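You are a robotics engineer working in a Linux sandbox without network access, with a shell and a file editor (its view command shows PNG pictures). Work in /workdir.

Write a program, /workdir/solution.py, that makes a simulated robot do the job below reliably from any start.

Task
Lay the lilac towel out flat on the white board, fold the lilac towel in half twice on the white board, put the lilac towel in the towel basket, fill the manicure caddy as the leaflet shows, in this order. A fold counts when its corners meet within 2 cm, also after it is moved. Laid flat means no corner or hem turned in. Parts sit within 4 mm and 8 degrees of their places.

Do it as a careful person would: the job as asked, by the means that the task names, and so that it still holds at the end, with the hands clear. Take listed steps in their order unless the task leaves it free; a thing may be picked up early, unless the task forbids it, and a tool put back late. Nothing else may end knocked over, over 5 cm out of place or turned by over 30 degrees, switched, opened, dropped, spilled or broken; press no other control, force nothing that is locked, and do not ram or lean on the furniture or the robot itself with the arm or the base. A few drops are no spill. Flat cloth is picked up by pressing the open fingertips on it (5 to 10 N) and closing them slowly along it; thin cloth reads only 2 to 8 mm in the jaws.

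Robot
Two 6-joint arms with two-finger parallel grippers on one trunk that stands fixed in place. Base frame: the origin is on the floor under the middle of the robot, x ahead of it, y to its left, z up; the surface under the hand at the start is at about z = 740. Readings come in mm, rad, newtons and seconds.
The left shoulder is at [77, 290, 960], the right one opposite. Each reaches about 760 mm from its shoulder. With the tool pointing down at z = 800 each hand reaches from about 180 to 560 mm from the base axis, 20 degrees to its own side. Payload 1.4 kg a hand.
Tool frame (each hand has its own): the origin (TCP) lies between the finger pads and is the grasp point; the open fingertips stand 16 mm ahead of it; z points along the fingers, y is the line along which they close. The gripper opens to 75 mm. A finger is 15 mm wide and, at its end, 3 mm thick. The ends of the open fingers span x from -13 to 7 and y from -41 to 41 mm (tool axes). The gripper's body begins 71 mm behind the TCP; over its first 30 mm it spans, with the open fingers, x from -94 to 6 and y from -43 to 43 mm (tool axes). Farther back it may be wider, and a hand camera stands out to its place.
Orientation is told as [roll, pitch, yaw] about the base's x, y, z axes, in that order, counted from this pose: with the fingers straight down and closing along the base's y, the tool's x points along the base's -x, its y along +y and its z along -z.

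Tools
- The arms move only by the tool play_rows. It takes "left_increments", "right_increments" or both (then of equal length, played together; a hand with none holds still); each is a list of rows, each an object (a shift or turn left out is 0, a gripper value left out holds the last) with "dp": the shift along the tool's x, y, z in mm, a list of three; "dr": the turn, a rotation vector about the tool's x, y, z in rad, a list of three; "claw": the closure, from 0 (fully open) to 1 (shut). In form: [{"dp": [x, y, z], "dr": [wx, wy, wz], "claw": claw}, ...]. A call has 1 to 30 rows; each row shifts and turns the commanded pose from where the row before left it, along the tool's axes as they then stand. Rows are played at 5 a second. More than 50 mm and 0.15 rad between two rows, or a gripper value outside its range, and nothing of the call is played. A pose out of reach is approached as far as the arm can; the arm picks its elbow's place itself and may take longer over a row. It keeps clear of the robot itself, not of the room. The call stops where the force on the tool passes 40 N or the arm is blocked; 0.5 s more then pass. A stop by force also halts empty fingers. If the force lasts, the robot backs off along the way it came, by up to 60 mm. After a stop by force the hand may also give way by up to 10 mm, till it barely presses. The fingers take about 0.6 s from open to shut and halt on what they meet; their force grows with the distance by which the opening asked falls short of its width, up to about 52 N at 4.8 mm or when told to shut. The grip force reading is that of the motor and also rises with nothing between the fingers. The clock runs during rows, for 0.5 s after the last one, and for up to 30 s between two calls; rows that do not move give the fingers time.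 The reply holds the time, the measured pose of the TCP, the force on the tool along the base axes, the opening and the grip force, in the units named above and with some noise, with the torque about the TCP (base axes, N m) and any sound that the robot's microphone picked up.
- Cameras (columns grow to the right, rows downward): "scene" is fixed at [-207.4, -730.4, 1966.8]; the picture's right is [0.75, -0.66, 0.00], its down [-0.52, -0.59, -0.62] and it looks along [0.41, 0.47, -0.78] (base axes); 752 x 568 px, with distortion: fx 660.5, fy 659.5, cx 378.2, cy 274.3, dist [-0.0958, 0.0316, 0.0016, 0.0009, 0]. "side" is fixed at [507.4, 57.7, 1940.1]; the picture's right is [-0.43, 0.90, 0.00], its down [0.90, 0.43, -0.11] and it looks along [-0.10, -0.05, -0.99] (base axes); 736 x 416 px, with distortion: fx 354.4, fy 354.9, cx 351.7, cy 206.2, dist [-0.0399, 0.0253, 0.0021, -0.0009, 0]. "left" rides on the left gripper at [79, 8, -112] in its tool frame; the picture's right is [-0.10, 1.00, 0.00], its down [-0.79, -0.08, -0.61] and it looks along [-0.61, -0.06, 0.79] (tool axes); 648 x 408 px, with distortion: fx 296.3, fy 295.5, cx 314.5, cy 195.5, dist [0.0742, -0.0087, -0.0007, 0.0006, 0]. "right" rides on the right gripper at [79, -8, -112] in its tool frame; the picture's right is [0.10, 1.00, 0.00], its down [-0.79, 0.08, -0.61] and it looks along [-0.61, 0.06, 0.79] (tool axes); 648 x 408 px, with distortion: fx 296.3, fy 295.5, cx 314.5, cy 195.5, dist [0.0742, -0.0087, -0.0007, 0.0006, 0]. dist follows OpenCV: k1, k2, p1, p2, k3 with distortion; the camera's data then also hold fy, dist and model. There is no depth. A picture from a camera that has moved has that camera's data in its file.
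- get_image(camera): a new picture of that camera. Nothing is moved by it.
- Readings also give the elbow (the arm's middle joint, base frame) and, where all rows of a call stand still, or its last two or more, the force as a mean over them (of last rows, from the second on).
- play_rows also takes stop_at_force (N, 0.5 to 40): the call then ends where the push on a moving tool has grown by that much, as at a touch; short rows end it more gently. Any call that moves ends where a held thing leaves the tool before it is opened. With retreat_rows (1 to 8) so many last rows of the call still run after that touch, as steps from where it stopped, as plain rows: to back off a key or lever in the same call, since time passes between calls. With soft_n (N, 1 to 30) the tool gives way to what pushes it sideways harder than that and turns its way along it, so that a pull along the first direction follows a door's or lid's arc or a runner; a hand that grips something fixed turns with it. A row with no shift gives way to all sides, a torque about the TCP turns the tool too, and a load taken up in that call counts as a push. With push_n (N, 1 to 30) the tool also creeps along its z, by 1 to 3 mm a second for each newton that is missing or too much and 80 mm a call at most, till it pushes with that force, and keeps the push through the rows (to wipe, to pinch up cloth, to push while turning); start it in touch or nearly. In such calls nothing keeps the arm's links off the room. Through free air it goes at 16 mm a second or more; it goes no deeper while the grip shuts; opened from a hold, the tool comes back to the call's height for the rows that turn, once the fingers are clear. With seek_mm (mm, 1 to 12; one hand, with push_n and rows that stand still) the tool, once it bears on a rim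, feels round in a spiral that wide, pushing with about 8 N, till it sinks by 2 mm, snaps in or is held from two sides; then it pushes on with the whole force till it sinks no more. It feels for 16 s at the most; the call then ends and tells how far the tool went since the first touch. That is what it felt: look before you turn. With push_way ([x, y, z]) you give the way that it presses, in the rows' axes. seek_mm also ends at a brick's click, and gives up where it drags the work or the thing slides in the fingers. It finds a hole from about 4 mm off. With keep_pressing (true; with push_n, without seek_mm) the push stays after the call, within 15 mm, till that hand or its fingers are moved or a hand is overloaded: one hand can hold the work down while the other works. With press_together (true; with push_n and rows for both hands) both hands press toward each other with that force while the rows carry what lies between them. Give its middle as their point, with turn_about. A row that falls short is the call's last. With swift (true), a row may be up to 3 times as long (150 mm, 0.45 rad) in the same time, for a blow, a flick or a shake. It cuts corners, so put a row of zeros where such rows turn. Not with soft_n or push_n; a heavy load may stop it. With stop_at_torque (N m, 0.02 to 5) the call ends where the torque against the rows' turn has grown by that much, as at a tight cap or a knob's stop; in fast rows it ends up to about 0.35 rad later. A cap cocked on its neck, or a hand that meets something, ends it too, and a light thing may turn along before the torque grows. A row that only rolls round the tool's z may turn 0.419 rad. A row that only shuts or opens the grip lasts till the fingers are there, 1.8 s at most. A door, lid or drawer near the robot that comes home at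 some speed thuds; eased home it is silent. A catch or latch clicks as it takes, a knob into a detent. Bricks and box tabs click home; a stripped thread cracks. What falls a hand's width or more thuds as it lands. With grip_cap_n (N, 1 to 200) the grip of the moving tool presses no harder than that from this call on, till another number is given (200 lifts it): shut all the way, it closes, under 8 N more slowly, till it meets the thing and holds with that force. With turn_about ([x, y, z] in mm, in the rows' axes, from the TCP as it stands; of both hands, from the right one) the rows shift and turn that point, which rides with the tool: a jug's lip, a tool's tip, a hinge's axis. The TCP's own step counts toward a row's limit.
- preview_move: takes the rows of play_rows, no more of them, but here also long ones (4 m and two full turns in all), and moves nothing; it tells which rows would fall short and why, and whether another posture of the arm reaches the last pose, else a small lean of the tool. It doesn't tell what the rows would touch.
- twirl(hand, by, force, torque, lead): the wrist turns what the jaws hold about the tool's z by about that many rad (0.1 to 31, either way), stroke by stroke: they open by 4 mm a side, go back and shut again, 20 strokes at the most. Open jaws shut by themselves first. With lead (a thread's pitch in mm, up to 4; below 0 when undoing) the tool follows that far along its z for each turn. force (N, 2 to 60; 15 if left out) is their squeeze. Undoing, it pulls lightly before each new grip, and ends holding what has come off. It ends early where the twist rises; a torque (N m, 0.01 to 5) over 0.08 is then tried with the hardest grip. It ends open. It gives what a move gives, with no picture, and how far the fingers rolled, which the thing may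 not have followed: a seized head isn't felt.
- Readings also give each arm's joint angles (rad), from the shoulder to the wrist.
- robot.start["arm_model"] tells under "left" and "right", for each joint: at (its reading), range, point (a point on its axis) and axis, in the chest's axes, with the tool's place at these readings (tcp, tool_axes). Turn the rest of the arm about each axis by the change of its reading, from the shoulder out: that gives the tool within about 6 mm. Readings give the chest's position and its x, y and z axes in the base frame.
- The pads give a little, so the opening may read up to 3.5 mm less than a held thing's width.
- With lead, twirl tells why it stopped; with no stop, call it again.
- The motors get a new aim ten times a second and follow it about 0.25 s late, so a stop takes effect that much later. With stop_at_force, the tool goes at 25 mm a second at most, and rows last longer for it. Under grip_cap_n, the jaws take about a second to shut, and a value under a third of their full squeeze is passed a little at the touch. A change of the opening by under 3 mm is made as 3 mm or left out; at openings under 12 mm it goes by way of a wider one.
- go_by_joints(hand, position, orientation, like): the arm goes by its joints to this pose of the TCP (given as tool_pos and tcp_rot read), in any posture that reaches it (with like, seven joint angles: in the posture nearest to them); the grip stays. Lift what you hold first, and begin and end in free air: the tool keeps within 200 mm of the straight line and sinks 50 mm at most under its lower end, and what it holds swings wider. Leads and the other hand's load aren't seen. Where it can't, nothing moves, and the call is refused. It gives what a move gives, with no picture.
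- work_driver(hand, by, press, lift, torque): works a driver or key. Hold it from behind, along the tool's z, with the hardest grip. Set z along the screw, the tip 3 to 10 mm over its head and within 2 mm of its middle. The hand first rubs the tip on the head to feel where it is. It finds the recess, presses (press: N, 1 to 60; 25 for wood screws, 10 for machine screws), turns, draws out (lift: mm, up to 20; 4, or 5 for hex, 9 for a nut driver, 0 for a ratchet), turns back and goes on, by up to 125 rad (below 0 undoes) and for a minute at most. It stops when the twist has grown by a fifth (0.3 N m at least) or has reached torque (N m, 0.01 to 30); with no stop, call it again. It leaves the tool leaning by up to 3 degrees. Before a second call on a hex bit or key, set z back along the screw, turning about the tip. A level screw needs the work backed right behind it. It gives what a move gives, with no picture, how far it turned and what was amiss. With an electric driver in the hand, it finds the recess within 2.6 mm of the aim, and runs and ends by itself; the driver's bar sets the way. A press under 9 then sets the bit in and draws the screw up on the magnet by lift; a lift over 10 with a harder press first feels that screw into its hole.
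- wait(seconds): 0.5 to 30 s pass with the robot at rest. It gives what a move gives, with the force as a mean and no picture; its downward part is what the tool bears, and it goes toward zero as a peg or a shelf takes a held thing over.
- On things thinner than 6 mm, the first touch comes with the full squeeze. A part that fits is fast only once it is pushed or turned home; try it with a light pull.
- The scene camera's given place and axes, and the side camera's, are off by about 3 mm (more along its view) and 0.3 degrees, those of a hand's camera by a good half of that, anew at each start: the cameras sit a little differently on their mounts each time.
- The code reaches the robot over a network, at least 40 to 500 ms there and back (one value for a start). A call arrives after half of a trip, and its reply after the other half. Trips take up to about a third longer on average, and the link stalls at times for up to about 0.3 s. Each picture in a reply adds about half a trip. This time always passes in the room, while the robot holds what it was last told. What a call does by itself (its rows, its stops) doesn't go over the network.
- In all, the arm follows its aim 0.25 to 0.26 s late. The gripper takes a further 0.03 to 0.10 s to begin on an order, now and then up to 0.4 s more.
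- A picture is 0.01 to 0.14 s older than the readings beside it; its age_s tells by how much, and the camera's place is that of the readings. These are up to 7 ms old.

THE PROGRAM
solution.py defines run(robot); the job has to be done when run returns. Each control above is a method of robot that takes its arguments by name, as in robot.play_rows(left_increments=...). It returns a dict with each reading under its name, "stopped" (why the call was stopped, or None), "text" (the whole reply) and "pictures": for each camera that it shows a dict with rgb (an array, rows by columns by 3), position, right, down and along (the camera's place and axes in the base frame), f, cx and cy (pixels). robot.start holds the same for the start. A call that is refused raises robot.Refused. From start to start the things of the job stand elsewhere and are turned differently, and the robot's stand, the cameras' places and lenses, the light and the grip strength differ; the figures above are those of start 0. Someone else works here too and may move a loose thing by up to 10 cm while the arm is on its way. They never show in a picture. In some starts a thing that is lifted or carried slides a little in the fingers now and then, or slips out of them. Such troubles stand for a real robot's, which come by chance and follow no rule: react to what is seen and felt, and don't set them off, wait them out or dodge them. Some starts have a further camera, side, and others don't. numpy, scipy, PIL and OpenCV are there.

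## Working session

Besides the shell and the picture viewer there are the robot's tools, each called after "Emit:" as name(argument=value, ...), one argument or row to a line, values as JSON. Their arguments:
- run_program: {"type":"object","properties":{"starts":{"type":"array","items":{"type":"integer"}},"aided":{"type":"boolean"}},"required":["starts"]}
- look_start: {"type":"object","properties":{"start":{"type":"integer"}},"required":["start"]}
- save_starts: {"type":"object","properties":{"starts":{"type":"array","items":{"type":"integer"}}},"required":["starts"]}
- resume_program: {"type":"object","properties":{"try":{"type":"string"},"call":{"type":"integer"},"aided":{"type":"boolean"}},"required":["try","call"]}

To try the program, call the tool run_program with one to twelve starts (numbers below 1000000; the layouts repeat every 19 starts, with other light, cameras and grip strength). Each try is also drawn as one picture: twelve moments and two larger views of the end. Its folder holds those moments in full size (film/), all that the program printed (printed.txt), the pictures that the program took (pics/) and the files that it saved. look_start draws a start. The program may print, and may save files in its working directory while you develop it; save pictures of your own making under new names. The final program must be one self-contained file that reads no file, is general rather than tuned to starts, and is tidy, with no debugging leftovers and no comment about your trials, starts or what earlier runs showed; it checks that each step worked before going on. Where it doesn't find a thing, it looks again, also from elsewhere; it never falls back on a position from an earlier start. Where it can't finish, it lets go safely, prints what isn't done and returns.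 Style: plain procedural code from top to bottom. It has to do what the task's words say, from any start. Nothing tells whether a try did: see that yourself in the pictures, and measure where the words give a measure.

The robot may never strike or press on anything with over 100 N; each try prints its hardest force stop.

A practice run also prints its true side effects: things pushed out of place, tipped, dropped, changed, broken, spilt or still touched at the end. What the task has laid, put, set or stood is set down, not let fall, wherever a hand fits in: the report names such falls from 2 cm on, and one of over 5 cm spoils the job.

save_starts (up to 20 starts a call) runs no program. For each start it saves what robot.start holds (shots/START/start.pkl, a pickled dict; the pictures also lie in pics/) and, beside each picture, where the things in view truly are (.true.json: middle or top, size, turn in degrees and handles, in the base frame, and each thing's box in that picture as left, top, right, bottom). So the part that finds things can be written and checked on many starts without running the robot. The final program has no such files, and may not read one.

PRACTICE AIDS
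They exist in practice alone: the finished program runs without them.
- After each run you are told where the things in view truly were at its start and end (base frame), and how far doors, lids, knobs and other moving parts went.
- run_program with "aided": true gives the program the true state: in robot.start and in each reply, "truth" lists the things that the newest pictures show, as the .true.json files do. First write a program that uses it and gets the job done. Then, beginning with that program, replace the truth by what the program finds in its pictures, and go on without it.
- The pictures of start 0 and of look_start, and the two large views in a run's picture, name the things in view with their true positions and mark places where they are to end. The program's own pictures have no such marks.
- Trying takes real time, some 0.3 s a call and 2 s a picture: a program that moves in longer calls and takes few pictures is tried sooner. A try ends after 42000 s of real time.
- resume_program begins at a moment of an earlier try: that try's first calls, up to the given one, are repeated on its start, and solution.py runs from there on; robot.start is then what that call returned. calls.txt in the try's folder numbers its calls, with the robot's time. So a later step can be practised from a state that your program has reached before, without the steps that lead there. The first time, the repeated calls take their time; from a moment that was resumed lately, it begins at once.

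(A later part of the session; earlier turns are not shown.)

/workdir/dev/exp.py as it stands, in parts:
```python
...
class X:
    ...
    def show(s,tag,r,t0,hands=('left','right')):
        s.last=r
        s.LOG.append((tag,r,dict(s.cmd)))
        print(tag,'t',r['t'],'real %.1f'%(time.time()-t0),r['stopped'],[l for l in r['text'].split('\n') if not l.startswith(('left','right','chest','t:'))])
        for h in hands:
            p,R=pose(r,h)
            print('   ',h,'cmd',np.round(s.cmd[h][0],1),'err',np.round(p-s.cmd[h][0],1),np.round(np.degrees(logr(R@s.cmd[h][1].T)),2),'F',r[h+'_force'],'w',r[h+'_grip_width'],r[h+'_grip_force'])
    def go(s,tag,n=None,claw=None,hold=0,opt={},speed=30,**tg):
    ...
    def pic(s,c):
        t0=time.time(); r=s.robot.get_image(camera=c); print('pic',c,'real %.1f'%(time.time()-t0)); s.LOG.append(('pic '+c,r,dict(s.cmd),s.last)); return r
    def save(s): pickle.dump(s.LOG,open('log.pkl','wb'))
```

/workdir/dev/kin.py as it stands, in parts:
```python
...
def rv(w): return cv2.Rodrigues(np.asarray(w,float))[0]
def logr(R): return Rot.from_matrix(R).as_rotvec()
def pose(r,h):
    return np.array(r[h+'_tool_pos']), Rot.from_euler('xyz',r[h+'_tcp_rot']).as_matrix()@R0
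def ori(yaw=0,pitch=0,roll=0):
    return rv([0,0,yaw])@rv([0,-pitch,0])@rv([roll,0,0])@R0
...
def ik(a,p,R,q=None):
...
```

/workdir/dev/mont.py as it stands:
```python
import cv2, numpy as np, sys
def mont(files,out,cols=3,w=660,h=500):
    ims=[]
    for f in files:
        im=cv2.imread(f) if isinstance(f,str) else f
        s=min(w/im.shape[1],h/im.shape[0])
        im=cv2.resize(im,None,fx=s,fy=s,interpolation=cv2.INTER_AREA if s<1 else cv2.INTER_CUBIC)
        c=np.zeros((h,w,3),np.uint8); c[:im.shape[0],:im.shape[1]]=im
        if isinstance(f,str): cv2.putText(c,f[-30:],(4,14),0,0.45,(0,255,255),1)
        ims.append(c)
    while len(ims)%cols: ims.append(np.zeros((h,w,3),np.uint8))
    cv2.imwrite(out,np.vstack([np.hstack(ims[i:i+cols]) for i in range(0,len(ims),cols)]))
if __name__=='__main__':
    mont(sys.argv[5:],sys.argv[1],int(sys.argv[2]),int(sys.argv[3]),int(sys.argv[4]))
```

Emit:
run_program(
  starts=[0],
  aided=true,
)

```text
start 0: the program ran to its end; ended at 38 s after 39 calls; force stops 0; side effects: none; picture: runs/003_start0/film.png
truly, at the start (base frame, mm): lilac towel middle [522.0, -68.0, 763.0], its own corners [[450.0, 14.0, 748.0], [434.0, -114.0, 748.0], [596.0, -112.0, 748.0], [537.0, 18.0, 748.0]], 31% lying open; white board top [480.0, -68.0, 744.0], turned -91.0 degrees; towel basket top [441.0, -447.0, 745.0], turned -94.0 degrees; manicure caddy middle [568.0, 299.0, 753.0], turned -86.0 degrees; base coat bottle middle [343.0, 276.0, 780.0], turned -90.0 degrees; red lacquer bottle middle [323.0, 384.0, 780.0], turned 168.0 degrees; plum lacquer bottle middle [291.0, 256.0, 776.0], turned -20.0 degrees; top coat bottle middle [390.0, 433.0, 776.0], turned 117.0 degrees; remover bottle middle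 [414.0, 230.0, 789.0], turned -90.0 degrees; cuticle oil bottle middle [397.0, 367.0, 785.0], turned 113.0 degrees; hand cream pot middle [414.0, 305.0, 771.0], turned -90.0 degrees; white board middle [480.0, -68.0, 742.0], turned -91.0 degrees; bottle tray middle [380.0, 305.0, 744.0], turned -90.0 degrees; towel basket middle [441.0, -447.0, 762.0], turned -94.0 degrees
truly, at the end (base frame, mm): lilac towel middle [522.0, -68.0, 763.0], its own corners [[450.0, 14.0, 748.0], [434.0, -114.0, 748.0], [596.0, -112.0, 748.0], [537.0, 18.0, 748.0]], 31% lying open; white board top [480.0, -68.0, 744.0], turned -91.0 degrees; towel basket top [441.0, -447.0, 745.0], turned -94.0 degrees; manicure caddy middle [568.0, 299.0, 753.0], turned -86.0 degrees; base coat bottle middle [343.0, 276.0, 780.0], turned -90.0 degrees; red lacquer bottle middle [323.0, 384.0, 780.0], turned 168.0 degrees; plum lacquer bottle middle [291.0, 256.0, 776.0], turned -20.0 degrees; top coat bottle middle [390.0, 433.0, 776.0], turned 117.0 degrees; remover bottle middle [414.0, 230.0, 789.0], turned -90.0 degrees; cuticle oil bottle middle [397.0, 367.0, 785.0], turned 113.0 degrees; hand cream pot middle [414.0, 305.0, 771.0], turned -90.0 degrees; white board middle [480.0, -68.0, 742.0], turned -91.0 degrees; manicure leaflet middle [797.0, 286.0, 873.0], turned -85.0 degrees; bottle tray middle [380.0, 305.0, 744.0], turned -90.0 degrees; towel basket middle [441.0, -447.0, 762.0], turned -94.0 degrees
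': 'plum lacquer bottle', 'centre': [291.0, 256.0, 776.0], 'size': [27.0, 27.0, 72.0], 'yaw': -20.0, 'tilt': 0, 'foot_top_z': [740.0, 812.0]}, {'name': 'top coat bottle', 'centre': [390.0, 433.0, 776.0], 'size': [27.0, 27.0, 72.0], 'yaw': 117.0, 'tilt': 0, 'foot_top_z': [740.0, 812.0]}, {'name': 'remover bottle', 'centre': [414.0, 230.0, 789.0], 'size': [40.0, 40.0, 90.0], 'yaw': -90.0, 'tilt': 0, 'foot_top_z': [744.0, 834.0]}, {'name': 'cuticle oil bottle', 'centre': [397.0, 367.0, 785.0], 'size': [32.0, 32.0, 82.0], 'yaw': 113.0, 'tilt': 0, 'foot_top_z': [744.0, 826.0]}, {'name': 'hand cream pot', 'centre': [414.0, 305.0, 771.0], 'size': [46.0, 46.0, 54.0], 'yaw': -90.0, 'tilt': 0, 'foot_top_z': [744.0, 798.0]}, {'name': 'white board', 'centre': [480.0, -68.0, 742.0], 'size': [440.0, 360.0, 5.0], 'yaw': -91.0, 'tilt': 0, 'foot_top_z': [740.0, 745.0]}, {'name': 'manicure leaflet', 'centre': [797.0, 286.0, 873.0], 'size': [420.0, 193.0, 265.0], 'yaw': -85.0, 'tilt': 0, 'foot_top_z': [740.0, 1005.0]}, {'name': 'bottle tray', 'centre': [380.0, 305.0, 744.0], 'size': [225.0, 150.0, 8.0], 'yaw': -90.0, 'tilt': 0, 'foot_top_z': [740.0, 748.0]}, {'name': 'towel basket', 'centre': [441.0, -447.0, 762.0], 'size': [240.0, 280.0, 44.0], 'yaw': -94.0, 'tilt': 0, 'foot_top_z': [740.0, 784.0]}], 'pictures': {}}
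too far t 37.1 real 1.9 None []
    right cmd [ 700. -100.  900.] err [-267.3    1.4    3.1] [ 0.39 -0.96 -0.05] F [-3.6, -1.2, -0.1] w 75.0 0.1
t: 37.1
left_tool_pos: [598.9, 251.4, 921.5]
left_tcp_rot: [0.0, -0.578, -0.006]
left_force: [1.3, -0.1, -0.8]
left_torque: [-0.02, 0.04, -0.02]
left_grip_width: 75.0
left_grip_force: 0.1
left_joint angles: [0.099, 0.724, 0.0, 1.129, 0.712, 1.623, 0.08]
left_elbow: [254.0, 281.1, 1157.9]
right_tool_pos: [432.7, -98.6, 903.1]
right_tcp_rot: [-0.002, 0.082, 0.499]
right_force: [-3.6, -1.2, -0.1]
right_torque: [0.06, -0.01, -0.03]
right_grip_width: 75.0
right_grip_force: 0.1
right_joint angles: [0.496, 0.962, 0.0, 0.738, 1.524, 1.574, -0.003]
right_elbow: [267.9, -187.1, 1110.9]
right hand out of reach, approached as far as the arm can: row 2 (row 2: joint 4 at its end (1 is at the shoulder); short by 26.0 mm and 0.0 rad)
right joints allow a turn about the tool's z of: [2.094, -2.094]
chest position: [-0.1, 0.1, 960.0]
chest axes: [[1.0, 0.0, 0.0], [0.0, 1.0, 0.0], [0.0, 0.0, 1.0]]
zero t 38.2 real 2.9 None []
    right cmd [ 700. -100.  900.] err [-267.2    1.4    3.1] [ 0.39 -0.96 -0.05] F [-2.3, -1.0, -1.7] w 75.0 0.0
```

```bash
cd /workdir; grep -v "^\(left\|right\|chest\)" runs/003_start0/printed.txt | cut -c1-330
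```

```text
away t 2.5 real 4.5 None []
    left cmd [ 300.  380. 1000.] err [-0.3  0.2  0.4] [0.62 0.58 0.52] F [1.6, 0.9, 1.3] w 75.0 0.1
    right cmd [ 300. -380. 1000.] err [-5.2  0.9 -5.9] [-0.28  1.78  0.06] F [-0.7, 1.9, -1.9] w 75.0 0.1
pic scene real 1.8
taken
dict_keys(['stopped', 'text', 'taken', 'truth', 'pictures'])
[{'name': 'lilac towel', 'centre': [522.0, -68.0, 763.0], 'corners': [[434.0, -114.0, 748.0], [614.0, -173.0, 760.0], [615.0, -25.0, 778.0], [435.0, 19.0, 751.0]], 'top_z': 805.0, 'own_corners': [[450.0, 14.0, 748.0], [434.0, -114.0, 748.0], [596.0, -112.0, 748.0], [537.0, 18.0, 748.0]], 'lies_open': 0.31}, {'name': 'white board
pic side real 1.4
pic left real 2.2
pic right real 1.7
zero t 4.8 real 1.9 None []
    left cmd [ 300.  380. 1000.] err [-0.1  0.3  0.3] [0.67 0.52 0.42] F [1.2, -0.2, 0.6] w 75.0 0.0
    right cmd [ 300. -380. 1000.] err [-5.3  0.2 -5.7] [-0.28  1.66  0.  ] F [0.2, 1.4, -1.5] w 75.0 0.1
zero t 6.0 real 1.7 None []
    left cmd [ 300.  380. 1000.] err [-0.2  0.3  0.3] [0.67 0.52 0.42] F [1.4, -0.2, 0.7] w 75.0 0.0
    right cmd [ 300. -380. 1000.] err [-5.3  0.2 -5.6] [-0.28  1.66  0.  ] F [0.4, 0.8, -1.4] w 75.0 0.1
over t 8.9 real 4.7 None []
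    left cmd [480. 300. 880.] err [-1.7  0.9  4.6] [-0.29 -0.69 -0.17] F [-4.8, -0.9, -1.2] w 75.0 0.0
    right cmd [ 400. -100.  900.] err [ 1.1 -2.   1.7] [ 0.39 -0.96 -0.05] F [1.3, 0.4, 0.0] w 75.0 0.1
pic left real 1.7
pic right real 1.3
pic scene real 1.6
leaf t 11.5 real 2.6 None []
    left cmd [600. 250. 930.] err [-0.8  2.2 -9.7] [ 0.    1.38 -0.17] F [1.1, 0.5, 0.2] w 75.0 0.1
pic left real 1.4
small (2, 0, 0) t 12.8 real 1.7 None []
    right cmd [ 402. -100.  900.] err [ 0.6 -1.9  2.9] [ 0.23 -0.79 -0.16] F [-5.2, -2.8, -1.2] w 75.0 0.0
small (2, 0, 0) t 13.7 real 1.8 None []
    right cmd [ 404. -100.  900.] err [ 1.  -1.7  3.1] [ 0.29 -0.89 -0.21] F [-5.2, -3.1, -1.6] w 75.0 0.1
small (2, 0, 0) t 14.6 real 1.4 None []
    right cmd [ 406. -100.  900.] err [0.6 0.2 2.8] [ 0.24 -0.91 -0.09] F [-2.8, -1.0, -1.0] w 75.0 0.0
small (2, 0, 0) t 15.5 real 1.6 None []
    right cmd [ 408. -100.  900.] err [ 0.6 -0.3  3. ] [ 0.24 -0.91 -0.09] F [-4.4, -2.9, -1.0] w 75.0 0.1
small (-2, 0, 0) t 16.4 real 2.1 None []
    right cmd [ 406. -100.  900.] err [2.2 1.  3.3] [ 0.34 -0.99 -0.04] F [-1.3, 0.4, 0.6] w 75.0 0.0
small (-2, 0, 0) t 17.3 real 1.4 None []
    right cmd [ 404. -100.  900.] err [ 0.7 -0.3  0.4] [-0.1  -0.18 -0.04] F [-1.3, -0.5, 0.2] w 75.0 0.0
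small (-2, 0, 0) t 18.2 real 1.3 None []
    right cmd [ 402. -100.  900.] err [ 0.2 -1.5 -1.7] [-0.39  0.24  0.08] F [0.0, -0.3, -0.6] w 75.0 0.1
small (-2, 0, 0) t 19.2 real 1.3 None []
    right cmd [ 400. -100.  900.] err [-1.2 -3.3 -5. ] [-0.8   0.87  0.09] F [2.9, 2.8, 0.5] w 75.0 0.1
small (0, 2, 0) t 20.1 real 1.4 None []
    right cmd [400. -98. 900.] err [-2.1 -4.2 -5.3] [-0.86  0.97  0.2 ] F [0.8, -0.6, 0.2] w 75.0 0.0
small (0, 2, 0) t 21.0 real 1.4 None []
    right cmd [400. -96. 900.] err [-2.9 -4.7 -5. ] [-0.86  0.97  0.32] F [-0.3, -0.4, -1.1] w 75.0 0.0
small (0, 2, 0) t 21.9 real 2.2 None []
    right cmd [400. -94. 900.] err [-2.2 -4.2 -3.7] [-0.71  0.59  0.32] F [-1.6, -1.5, -0.8] w 75.0 0.0
small (0, 2, 0) t 22.8 real 1.4 None []
    right cmd [400. -92. 900.] err [ 0.6 -3.9 -1.2] [-0.23 -0.06  0.25] F [1.0, 0.0, -0.3] w 75.0 0.1
small (0, -2, 0) t 23.7 real 1.4 None []
    right cmd [400. -94. 900.] err [ 0.7 -2.1 -1.3] [-0.28 -0.09  0.26] F [1.0, 0.2, 0.6] w 75.0 0.1
small (0, -2, 0) t 24.6 real 1.4 None []
    right cmd [400. -96. 900.] err [ 0.9 -0.4 -1.5] [-0.28 -0.09  0.2 ] F [2.2, 0.9, 1.5] w 75.0 0.0
small (0, -2, 0) t 25.6 real 1.4 None []
    right cmd [400. -98. 900.] err [ 0.5 -0.5 -2.6] [-0.39  0.11  0.09] F [4.2, 1.6, 0.7] w 75.0 0.0
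small (0, -2, 0) t 26.5 real 1.6 None []
    right cmd [ 400. -100.  900.] err [-2.7 -0.6 -5.7] [-0.8   0.87  0.09] F [2.5, 0.5, 0.0] w 75.0 0.0
small (0, 0, -3) t 27.4 real 2.5 None []
    right cmd [ 400. -100.  897.] err [-2.6 -0.7 -5. ] [-0.8   0.87  0.09] F [0.1, 0.0, 0.9] w 75.0 0.1
small (0, 0, -3) t 28.3 real 1.5 None []
    right cmd [ 400. -100.  894.] err [-1.9  0.1 -2.5] [-0.66  0.62  0.09] F [1.9, 1.5, -0.5] w 75.0 0.0
small (0, 0, -3) t 29.2 real 1.5 None []
    right cmd [ 400. -100.  891.] err [-2.1 -0.2 -2.9] [-0.61  0.52  0.09] F [3.2, 3.0, 0.4] w 75.0 0.1
small (0, 0, 3) t 30.2 real 1.7 None []
    right cmd [ 400. -100.  894.] err [-2.3  0.  -5.5] [-0.61  0.52  0.09] F [4.1, 2.4, -0.2] w 75.0 0.1
small (0, 0, 3) t 31.1 real 1.5 None []
    right cmd [ 400. -100.  897.] err [-2.4 -0.9 -8.4] [-0.82  0.79  0.09] F [-1.9, -0.9, -1.8] w 75.0 0.0
small (0, 0, 3) t 32.1 real 1.4 None []
    right cmd [ 400. -100.  900.] err [ -2.2  -0.4 -10.2] [-0.77  0.69  0.09] F [-0.6, 0.9, -1.9] w 75.0 0.1
wait t 35.8 real 6.1 None []
    left cmd [600. 250. 930.] err [-1.1  1.4 -8.6] [ 0.    1.26 -0.34] F [2.7, 0.1, -0.4] w 75.0 0.0
    right cmd [ 400. -100.  900.] err [-1.9 -0.3 -9.9] [-0.66  0.62  0.09] F [-0.8, 0.7, -1.3] w 75.0 0.0
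{'stopped': None, 'text': 'right hand would fall short: row 1 (row 1: joint 4 at its end (1 is at the shoulder); short by 270.0 mm and 0.0 rad; no clear posture reaches the last pose from here)', 'right hand would fall short': 'row 1 (row 1: joint 4 at its end (1 is at the shoulder); short by 270.0 mm and 0.0 rad; no clear postu
too far t 37.1 real 1.9 None []
    right cmd [ 700. -100.  900.] err [-267.3    1.4    3.1] [ 0.39 -0.96 -0.05] F [-3.6, -1.2, -0.1] w 75.0 0.1
t: 37.1
zero t 38.2 real 2.9 None []
    right cmd [ 700. -100.  900.] err [-267.2    1.4    3.1] [ 0.39 -0.96 -0.05] F [-2.3, -1.0, -1.7] w 75.0 0.0
```

```bash
cd /workdir; ls runs/003_start0/pics | grep png; python3 dev/mont.py v/m1.png 3 660 480 $(ls runs/003_start0/pics/*.png | grep -v /000_)
```

```text
000_left.png
000_right.png
000_scene.png
000_side.png
002_scene.png
003_side.png
004_left.png
005_right.png
010_left.png
011_right.png
012_scene.png
014_left.png
```

View /workdir/v/m1.png

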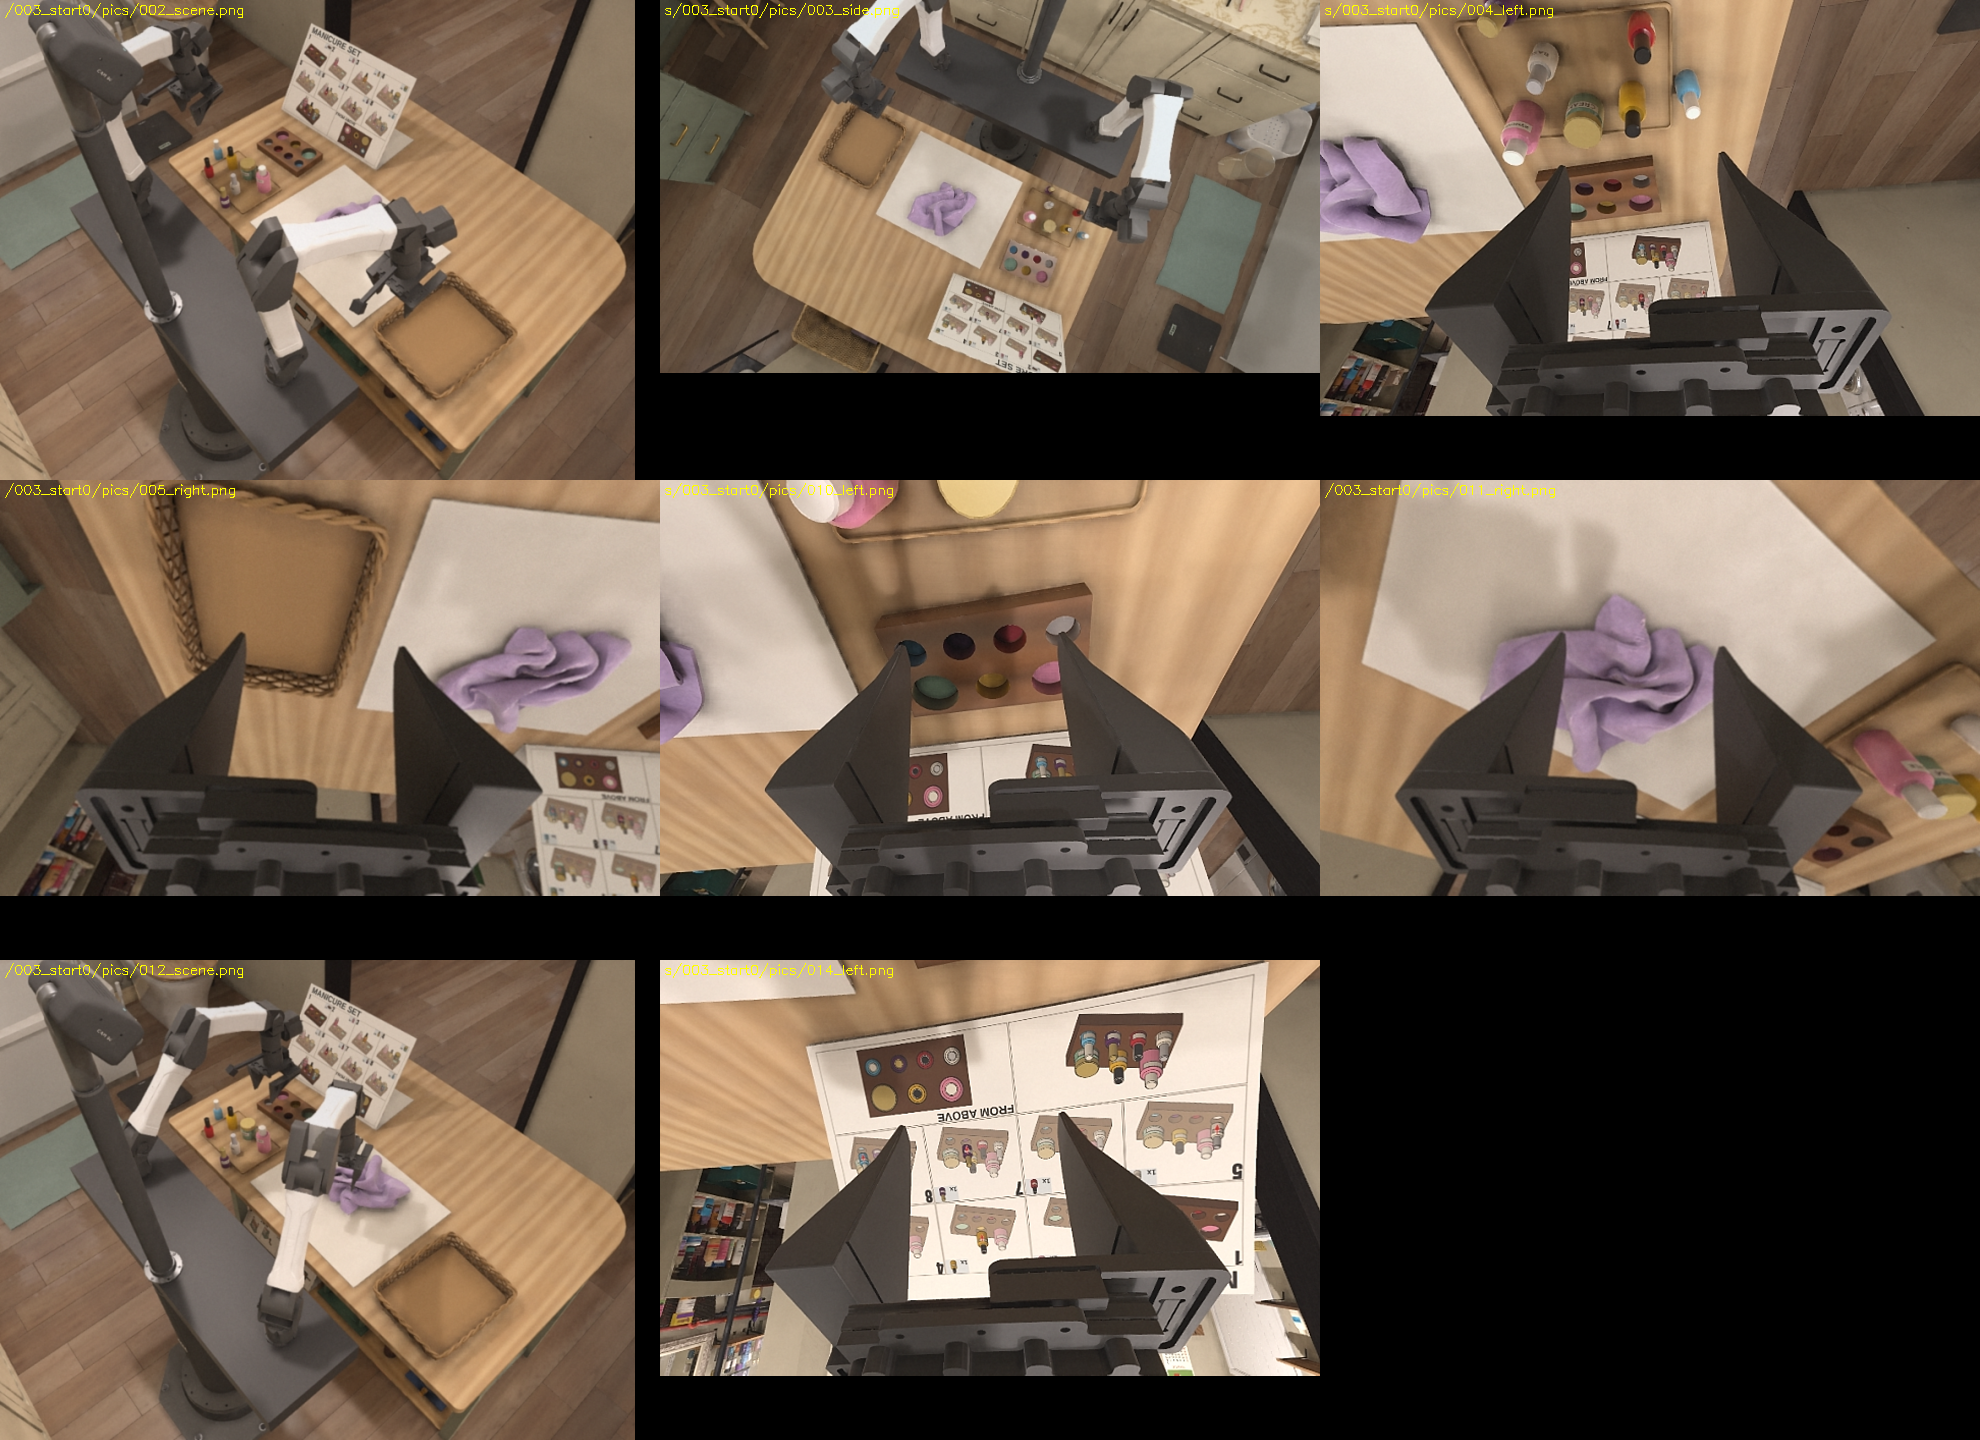

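```bash
cd /workdir; cat > dev/cam.py <<'E'
import numpy as np, cv2, json, pickle
from kin import *
def mkcam(p):
    R=np.array([p['right'],p['down'],p['along']],float).T
    u,_,vt=np.linalg.svd(R)
    return dict(c=np.array(p['position'],float),R=u@vt,K=np.array([[p['f'],0,p['cx']],[0,p.get('fy',p['f']),p['cy']],[0,0,1.]]),d=np.array(p.get('dist',np.zeros(5)),float),rgb=p.get('rgb'))
def loadpic(f):
    p=json.load(open(f[:-4]+'.json')); p['rgb']=cv2.imread(f)[:,:,::-1].copy(); return mkcam(p)
def project(cam,P):
    Q=(np.asarray(P,float)-cam['c'])@cam['R']
    z=np.maximum(Q[...,2],1e-3);x=Q[...,0]/z;y=Q[...,1]/z
    k1,k2,p1,p2,k3=cam['d']; r2=np.minimum(x*x+y*y,2.5)
    g=1+r2*(k1+r2*(k2+r2*k3)); K=cam['K']
    return np.stack([K[0,0]*(x*g+2*p1*x*y+p2*(r2+2*x*x))+K[0,2],K[1,1]*(y*g+p1*(r2+2*y*y)+2*p2*x*y)+K[1,2]],-1)
def rays(cam,uv):
    uv=np.asarray(uv,float); n=cv2.undistortPointsIter(uv.reshape(-1,1,2),cam['K'],cam['d'],None,None,(3,20,1e-7)).reshape(-1,2)
    return (np.c_[n,np.ones(len(n))]@cam['R'].T).reshape(uv.shape[:-1]+(3,))
def onplane(cam,uv,z):
    d=rays(cam,uv); return cam['c']+d*((z-cam['c'][2])/d[...,2])[...,None]
def topview(cam,x0,x1,y0,y1,z,res=1.0):
    X,Y=np.meshgrid(np.arange(x1,x0,-res),np.arange(y1,y0,-res),indexing='ij')
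    uv=project(cam,np.stack([X,Y,np.full_like(X,z)],-1)).astype(np.float32)
    return cv2.remap(cam['rgb'],uv[...,0],uv[...,1],cv2.INTER_CUBIC)
def boxpts(c,size,yaw,z):
    R=rv([0,0,np.radians(yaw)])
    return np.array([np.r_[c[:2],z]+R@np.array([a*size[0]/2,b*size[1]/2,0]) for a,b in((1,1),(1,-1),(-1,-1),(-1,1))])
def poly(im,cam,P,col,s=1):
    P=np.concatenate([np.linspace(a,b,20) for a,b in zip(P,np.roll(P,-1,0))])
    cv2.polylines(im,[np.int32(np.clip((project(cam,P)+0.5)*s-0.5,-3000,3000)*16)],True,col,1,cv2.LINE_AA,4)
def circ(c,r,z,n=24):
    t=np.linspace(0,2*np.pi,n,endpoint=False); return np.c_[c[0]+r*np.cos(t),c[1]+r*np.sin(t),np.full(n,z)]
def overlay(cam,truth,s=1):
    im=cv2.resize(cam['rgb'][:,:,::-1].copy(),None,fx=s,fy=s,interpolation=cv2.INTER_CUBIC)
    for t in truth:
        if 'own_corners' in t:
            for i,c in enumerate(t['own_corners']):
                u=tuple(np.int32(np.clip(project(cam,c),-3000,3000)*s)); cv2.circle(im,u,3,(0,255,0),1); cv2.putText(im,str(i),u,0,0.5,(0,255,0),1)
        elif 'centre' in t and ('bottle'==t['name'][-6:] or 'pot' in t['name']):
            poly(im,cam,circ(t['centre'],t['size'][0]/2,t['foot_top_z'][0]),(0,255,0),s)
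        elif 'centre' in t: poly(im,cam,boxpts(t['centre'],t['size'],t['yaw'],t['foot_top_z'][1]),(0,255,0),s)
    return im
E
cat > dev/t2.py <<'E'
import sys; sys.path.insert(0,'/workdir/dev')
from cam import *; from mont import mont
tr=json.load(open('shots/0/pics/000_scene.true.json'))['things']
fs=['003_side','004_left','005_right','010_left','011_right','002_scene']
mont([overlay(loadpic(f'runs/003_start0/pics/{f}.png'),tr,1.5) for f in fs],'v/m1.png',2,972,612)
E
python3 dev/t2.py
```

```text
(no output)
```

View /workdir/v/m1.png

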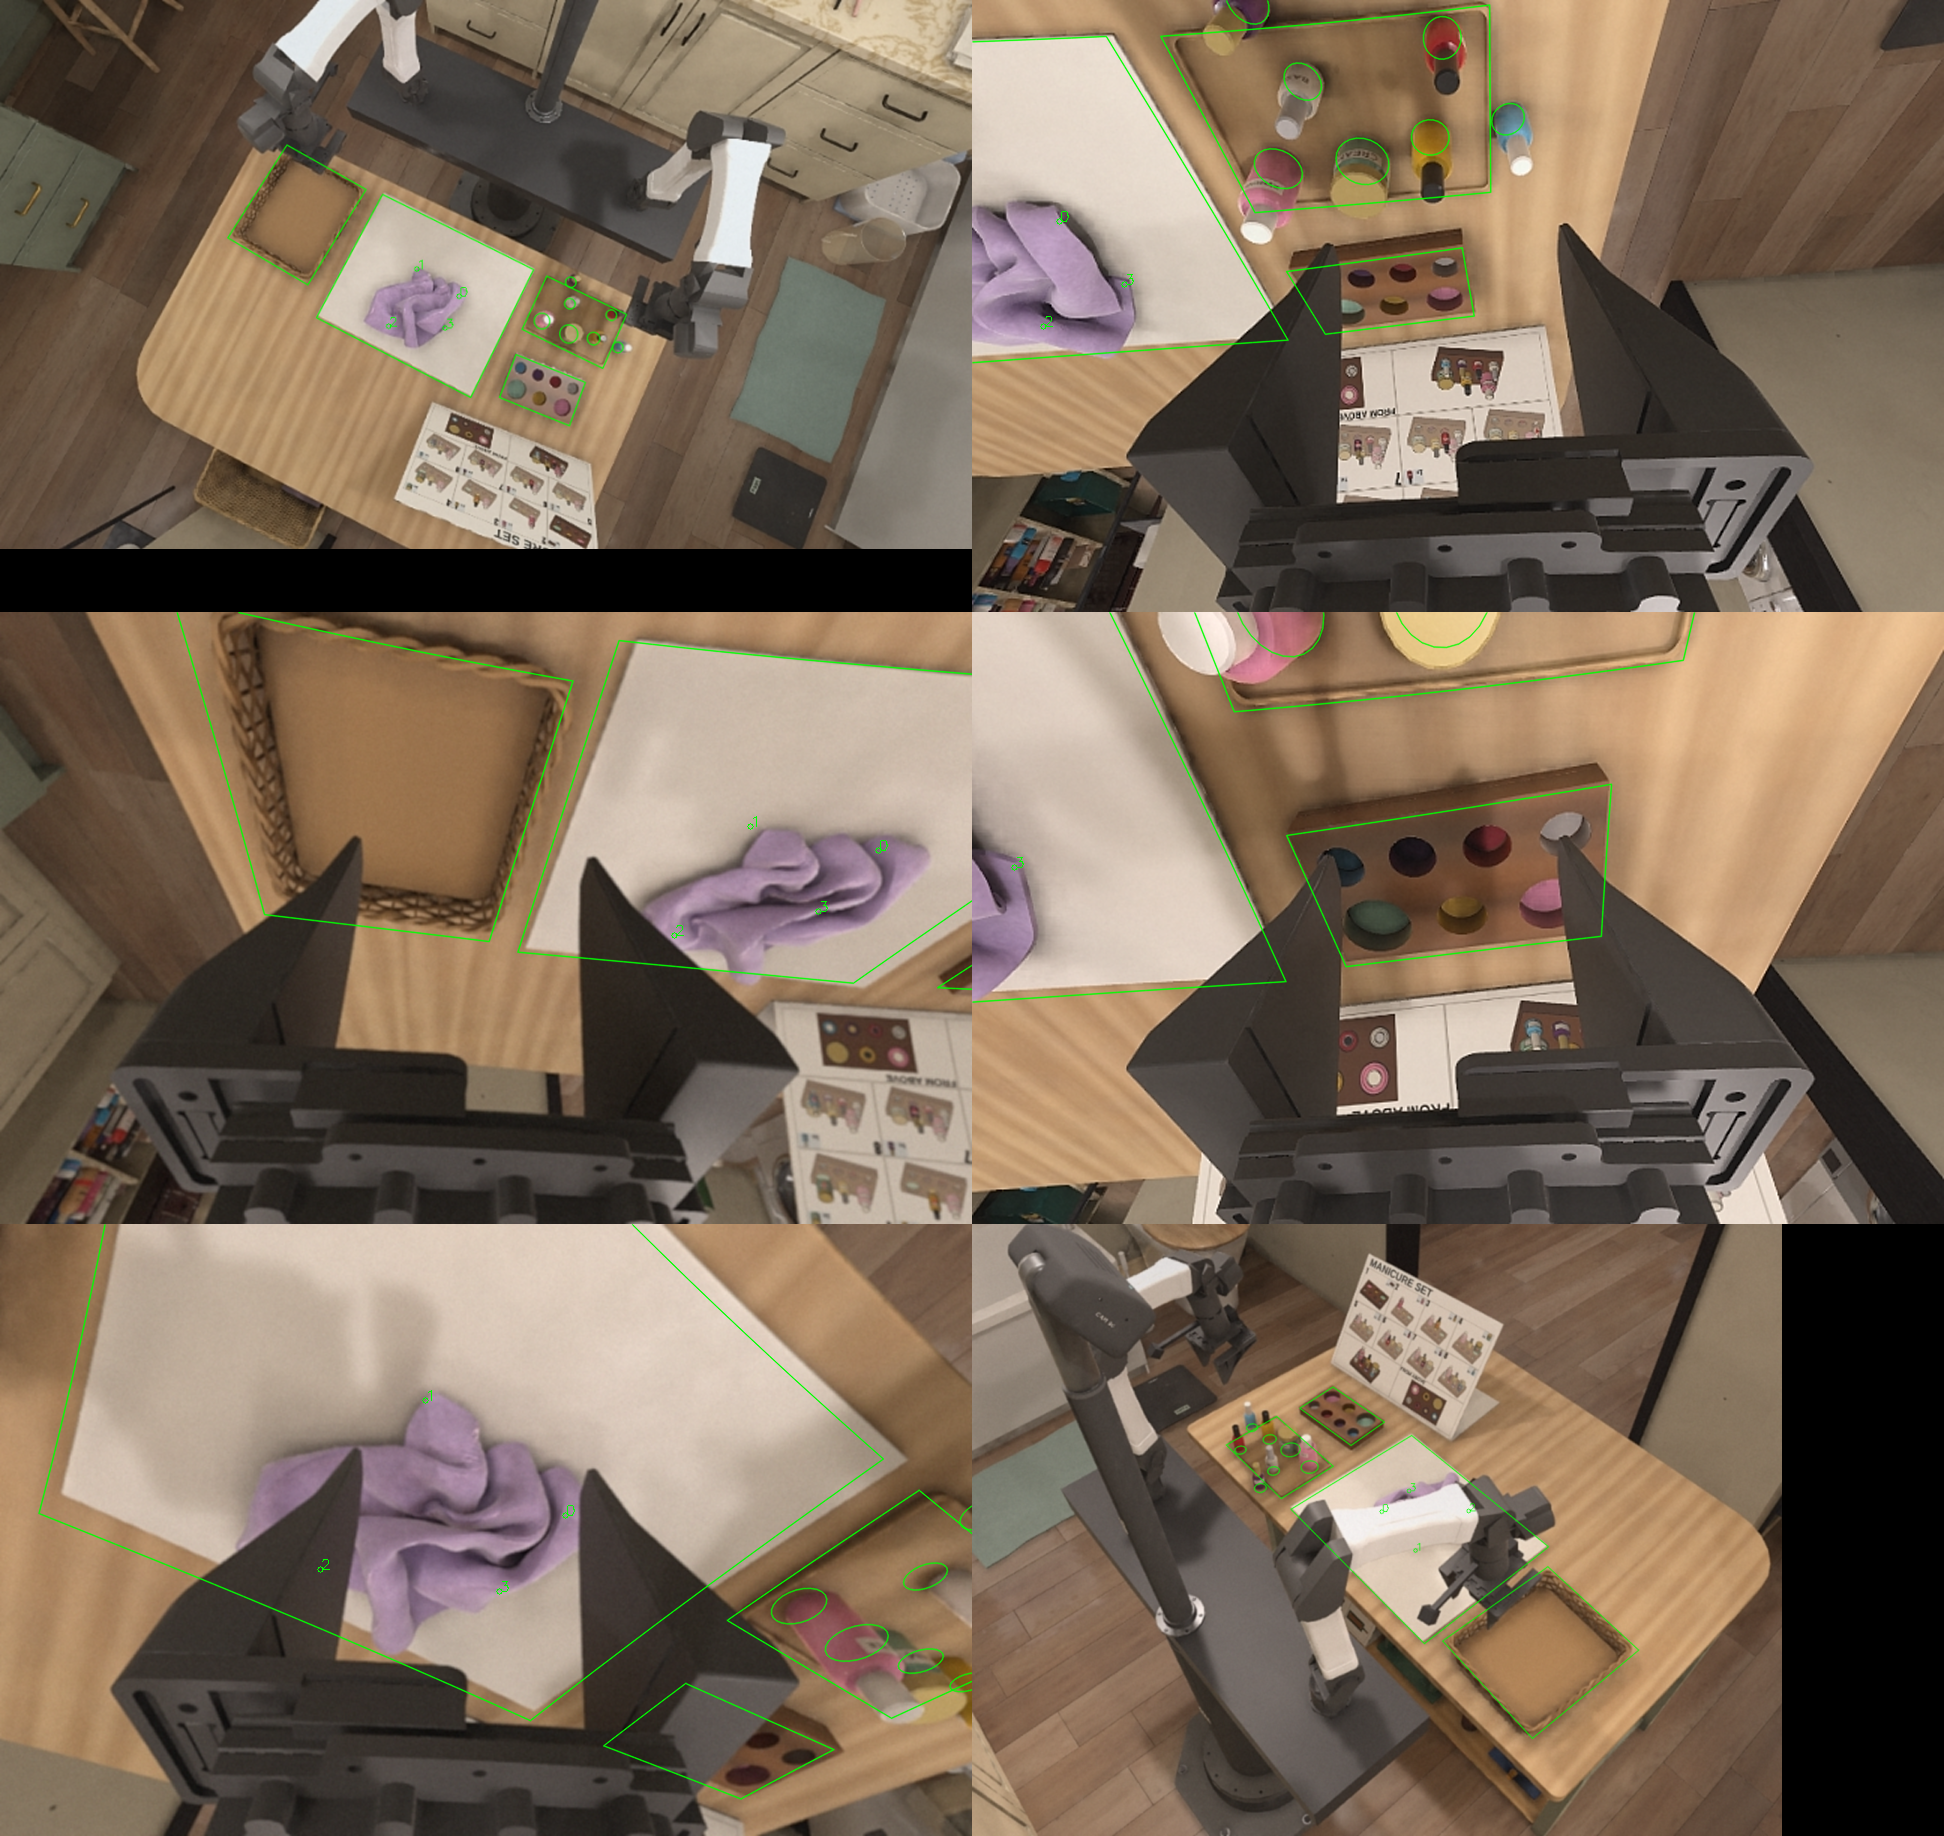

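```bash
cd /workdir; cat > solution.py <<'E'
import sys; sys.path.insert(0,'/workdir/dev')
from exp import *
from cam import *
def run(robot):
    x=X(robot); go=x.go; pic=x.pic; cmd=x.cmd
    T={t['name']:t for t in x.truth if 'centre' in t}
    B=np.array(T['white board']['centre']); tw=T['lilac towel']
    park={'left':((200,520,960),ori(1.0,0.1)),'right':((200,-520,960),ori(-1.0,0.1))}
    rng=np.random.default_rng(int(B[0]))
    try:
        go('park',**park); pic('scene')
        for h,sg in (('left',1),('right',-1)):
            n=0
            while n<10:
                p=B+[rng.uniform(-170,60),sg*rng.uniform(-60,200),0]; p[2]=rng.uniform(860,960)
                az=np.arctan2(p[1]-300*sg,p[0]-60)
                R=ori(az+rng.uniform(-1.3,1.3),rng.uniform(-0.25,0.4))
                if p[0]<250: continue
                ok=True
                for f in np.linspace(0.2,1,5):
                    q,e=ik(x.arm[h],cmd[h][0]+f*(p-cmd[h][0]),cmd[h][1]@rv(f*logr(cmd[h][1].T@R)))
                    if e>0.5 or q[3]>1.5: ok=False;break
                if not ok: continue
                go('cal',hold=1,**{h:(p,R)}); pic(h); n+=1
            go('park',**{h:park[h]})
        c=np.array(tw['own_corners'][1]); d=np.array(tw['centre'])-c; d[2]=0; d/=np.linalg.norm(d)
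        g=c+20*d; yaw=np.arctan2(d[1],d[0]); R=ori(yaw,0)
        go('above',right=(np.r_[g[:2],850],R),claw=0.45); pic('right')
        go('above',right=(np.r_[g[:2],785],R),hold=1); pic('right')
        go('press',n=10,right=cmd['right'],opt=dict(push_n=7)); pic('right')
        t0=time.time(); r=robot.play_rows(right_increments=[{'claw':c} for c in np.linspace(0.5,1,10)]+[{}]*2,push_n=7); x.show('pinch',r,t0); pic('right')
        cmd['right']=pose(r,'right')
        go('lift',right=(np.r_[g[:2],900],R)); pic('right'); pic('scene')
        go('lift',right=((420,-60,1200),ori(0.6,1.0))); pic('right'); pic('scene'); pic('side')
        go('look',left=((300,200,900),ori(-0.9,0.6))); pic('left')
        go('park',left=park['left'])
        go('lay',right=((500,50,1120),ori(0.6,0.7)))
        go('lay',right=((420,-80,900),ori(0.5,0.3)),speed=20)
        go('lay',right=((340,-220,790),ori(0.3,0.1)),speed=20); pic('scene'); pic('side')
        go('open',n=4,claw=0,right=cmd['right'])
        go('up',right=((300,-220,950),ori(0.5,0.1))); pic('right')
        go('park',right=park['right']); pic('scene'); pic('side')
    finally: x.save()
E
```

```text
(no output)
```

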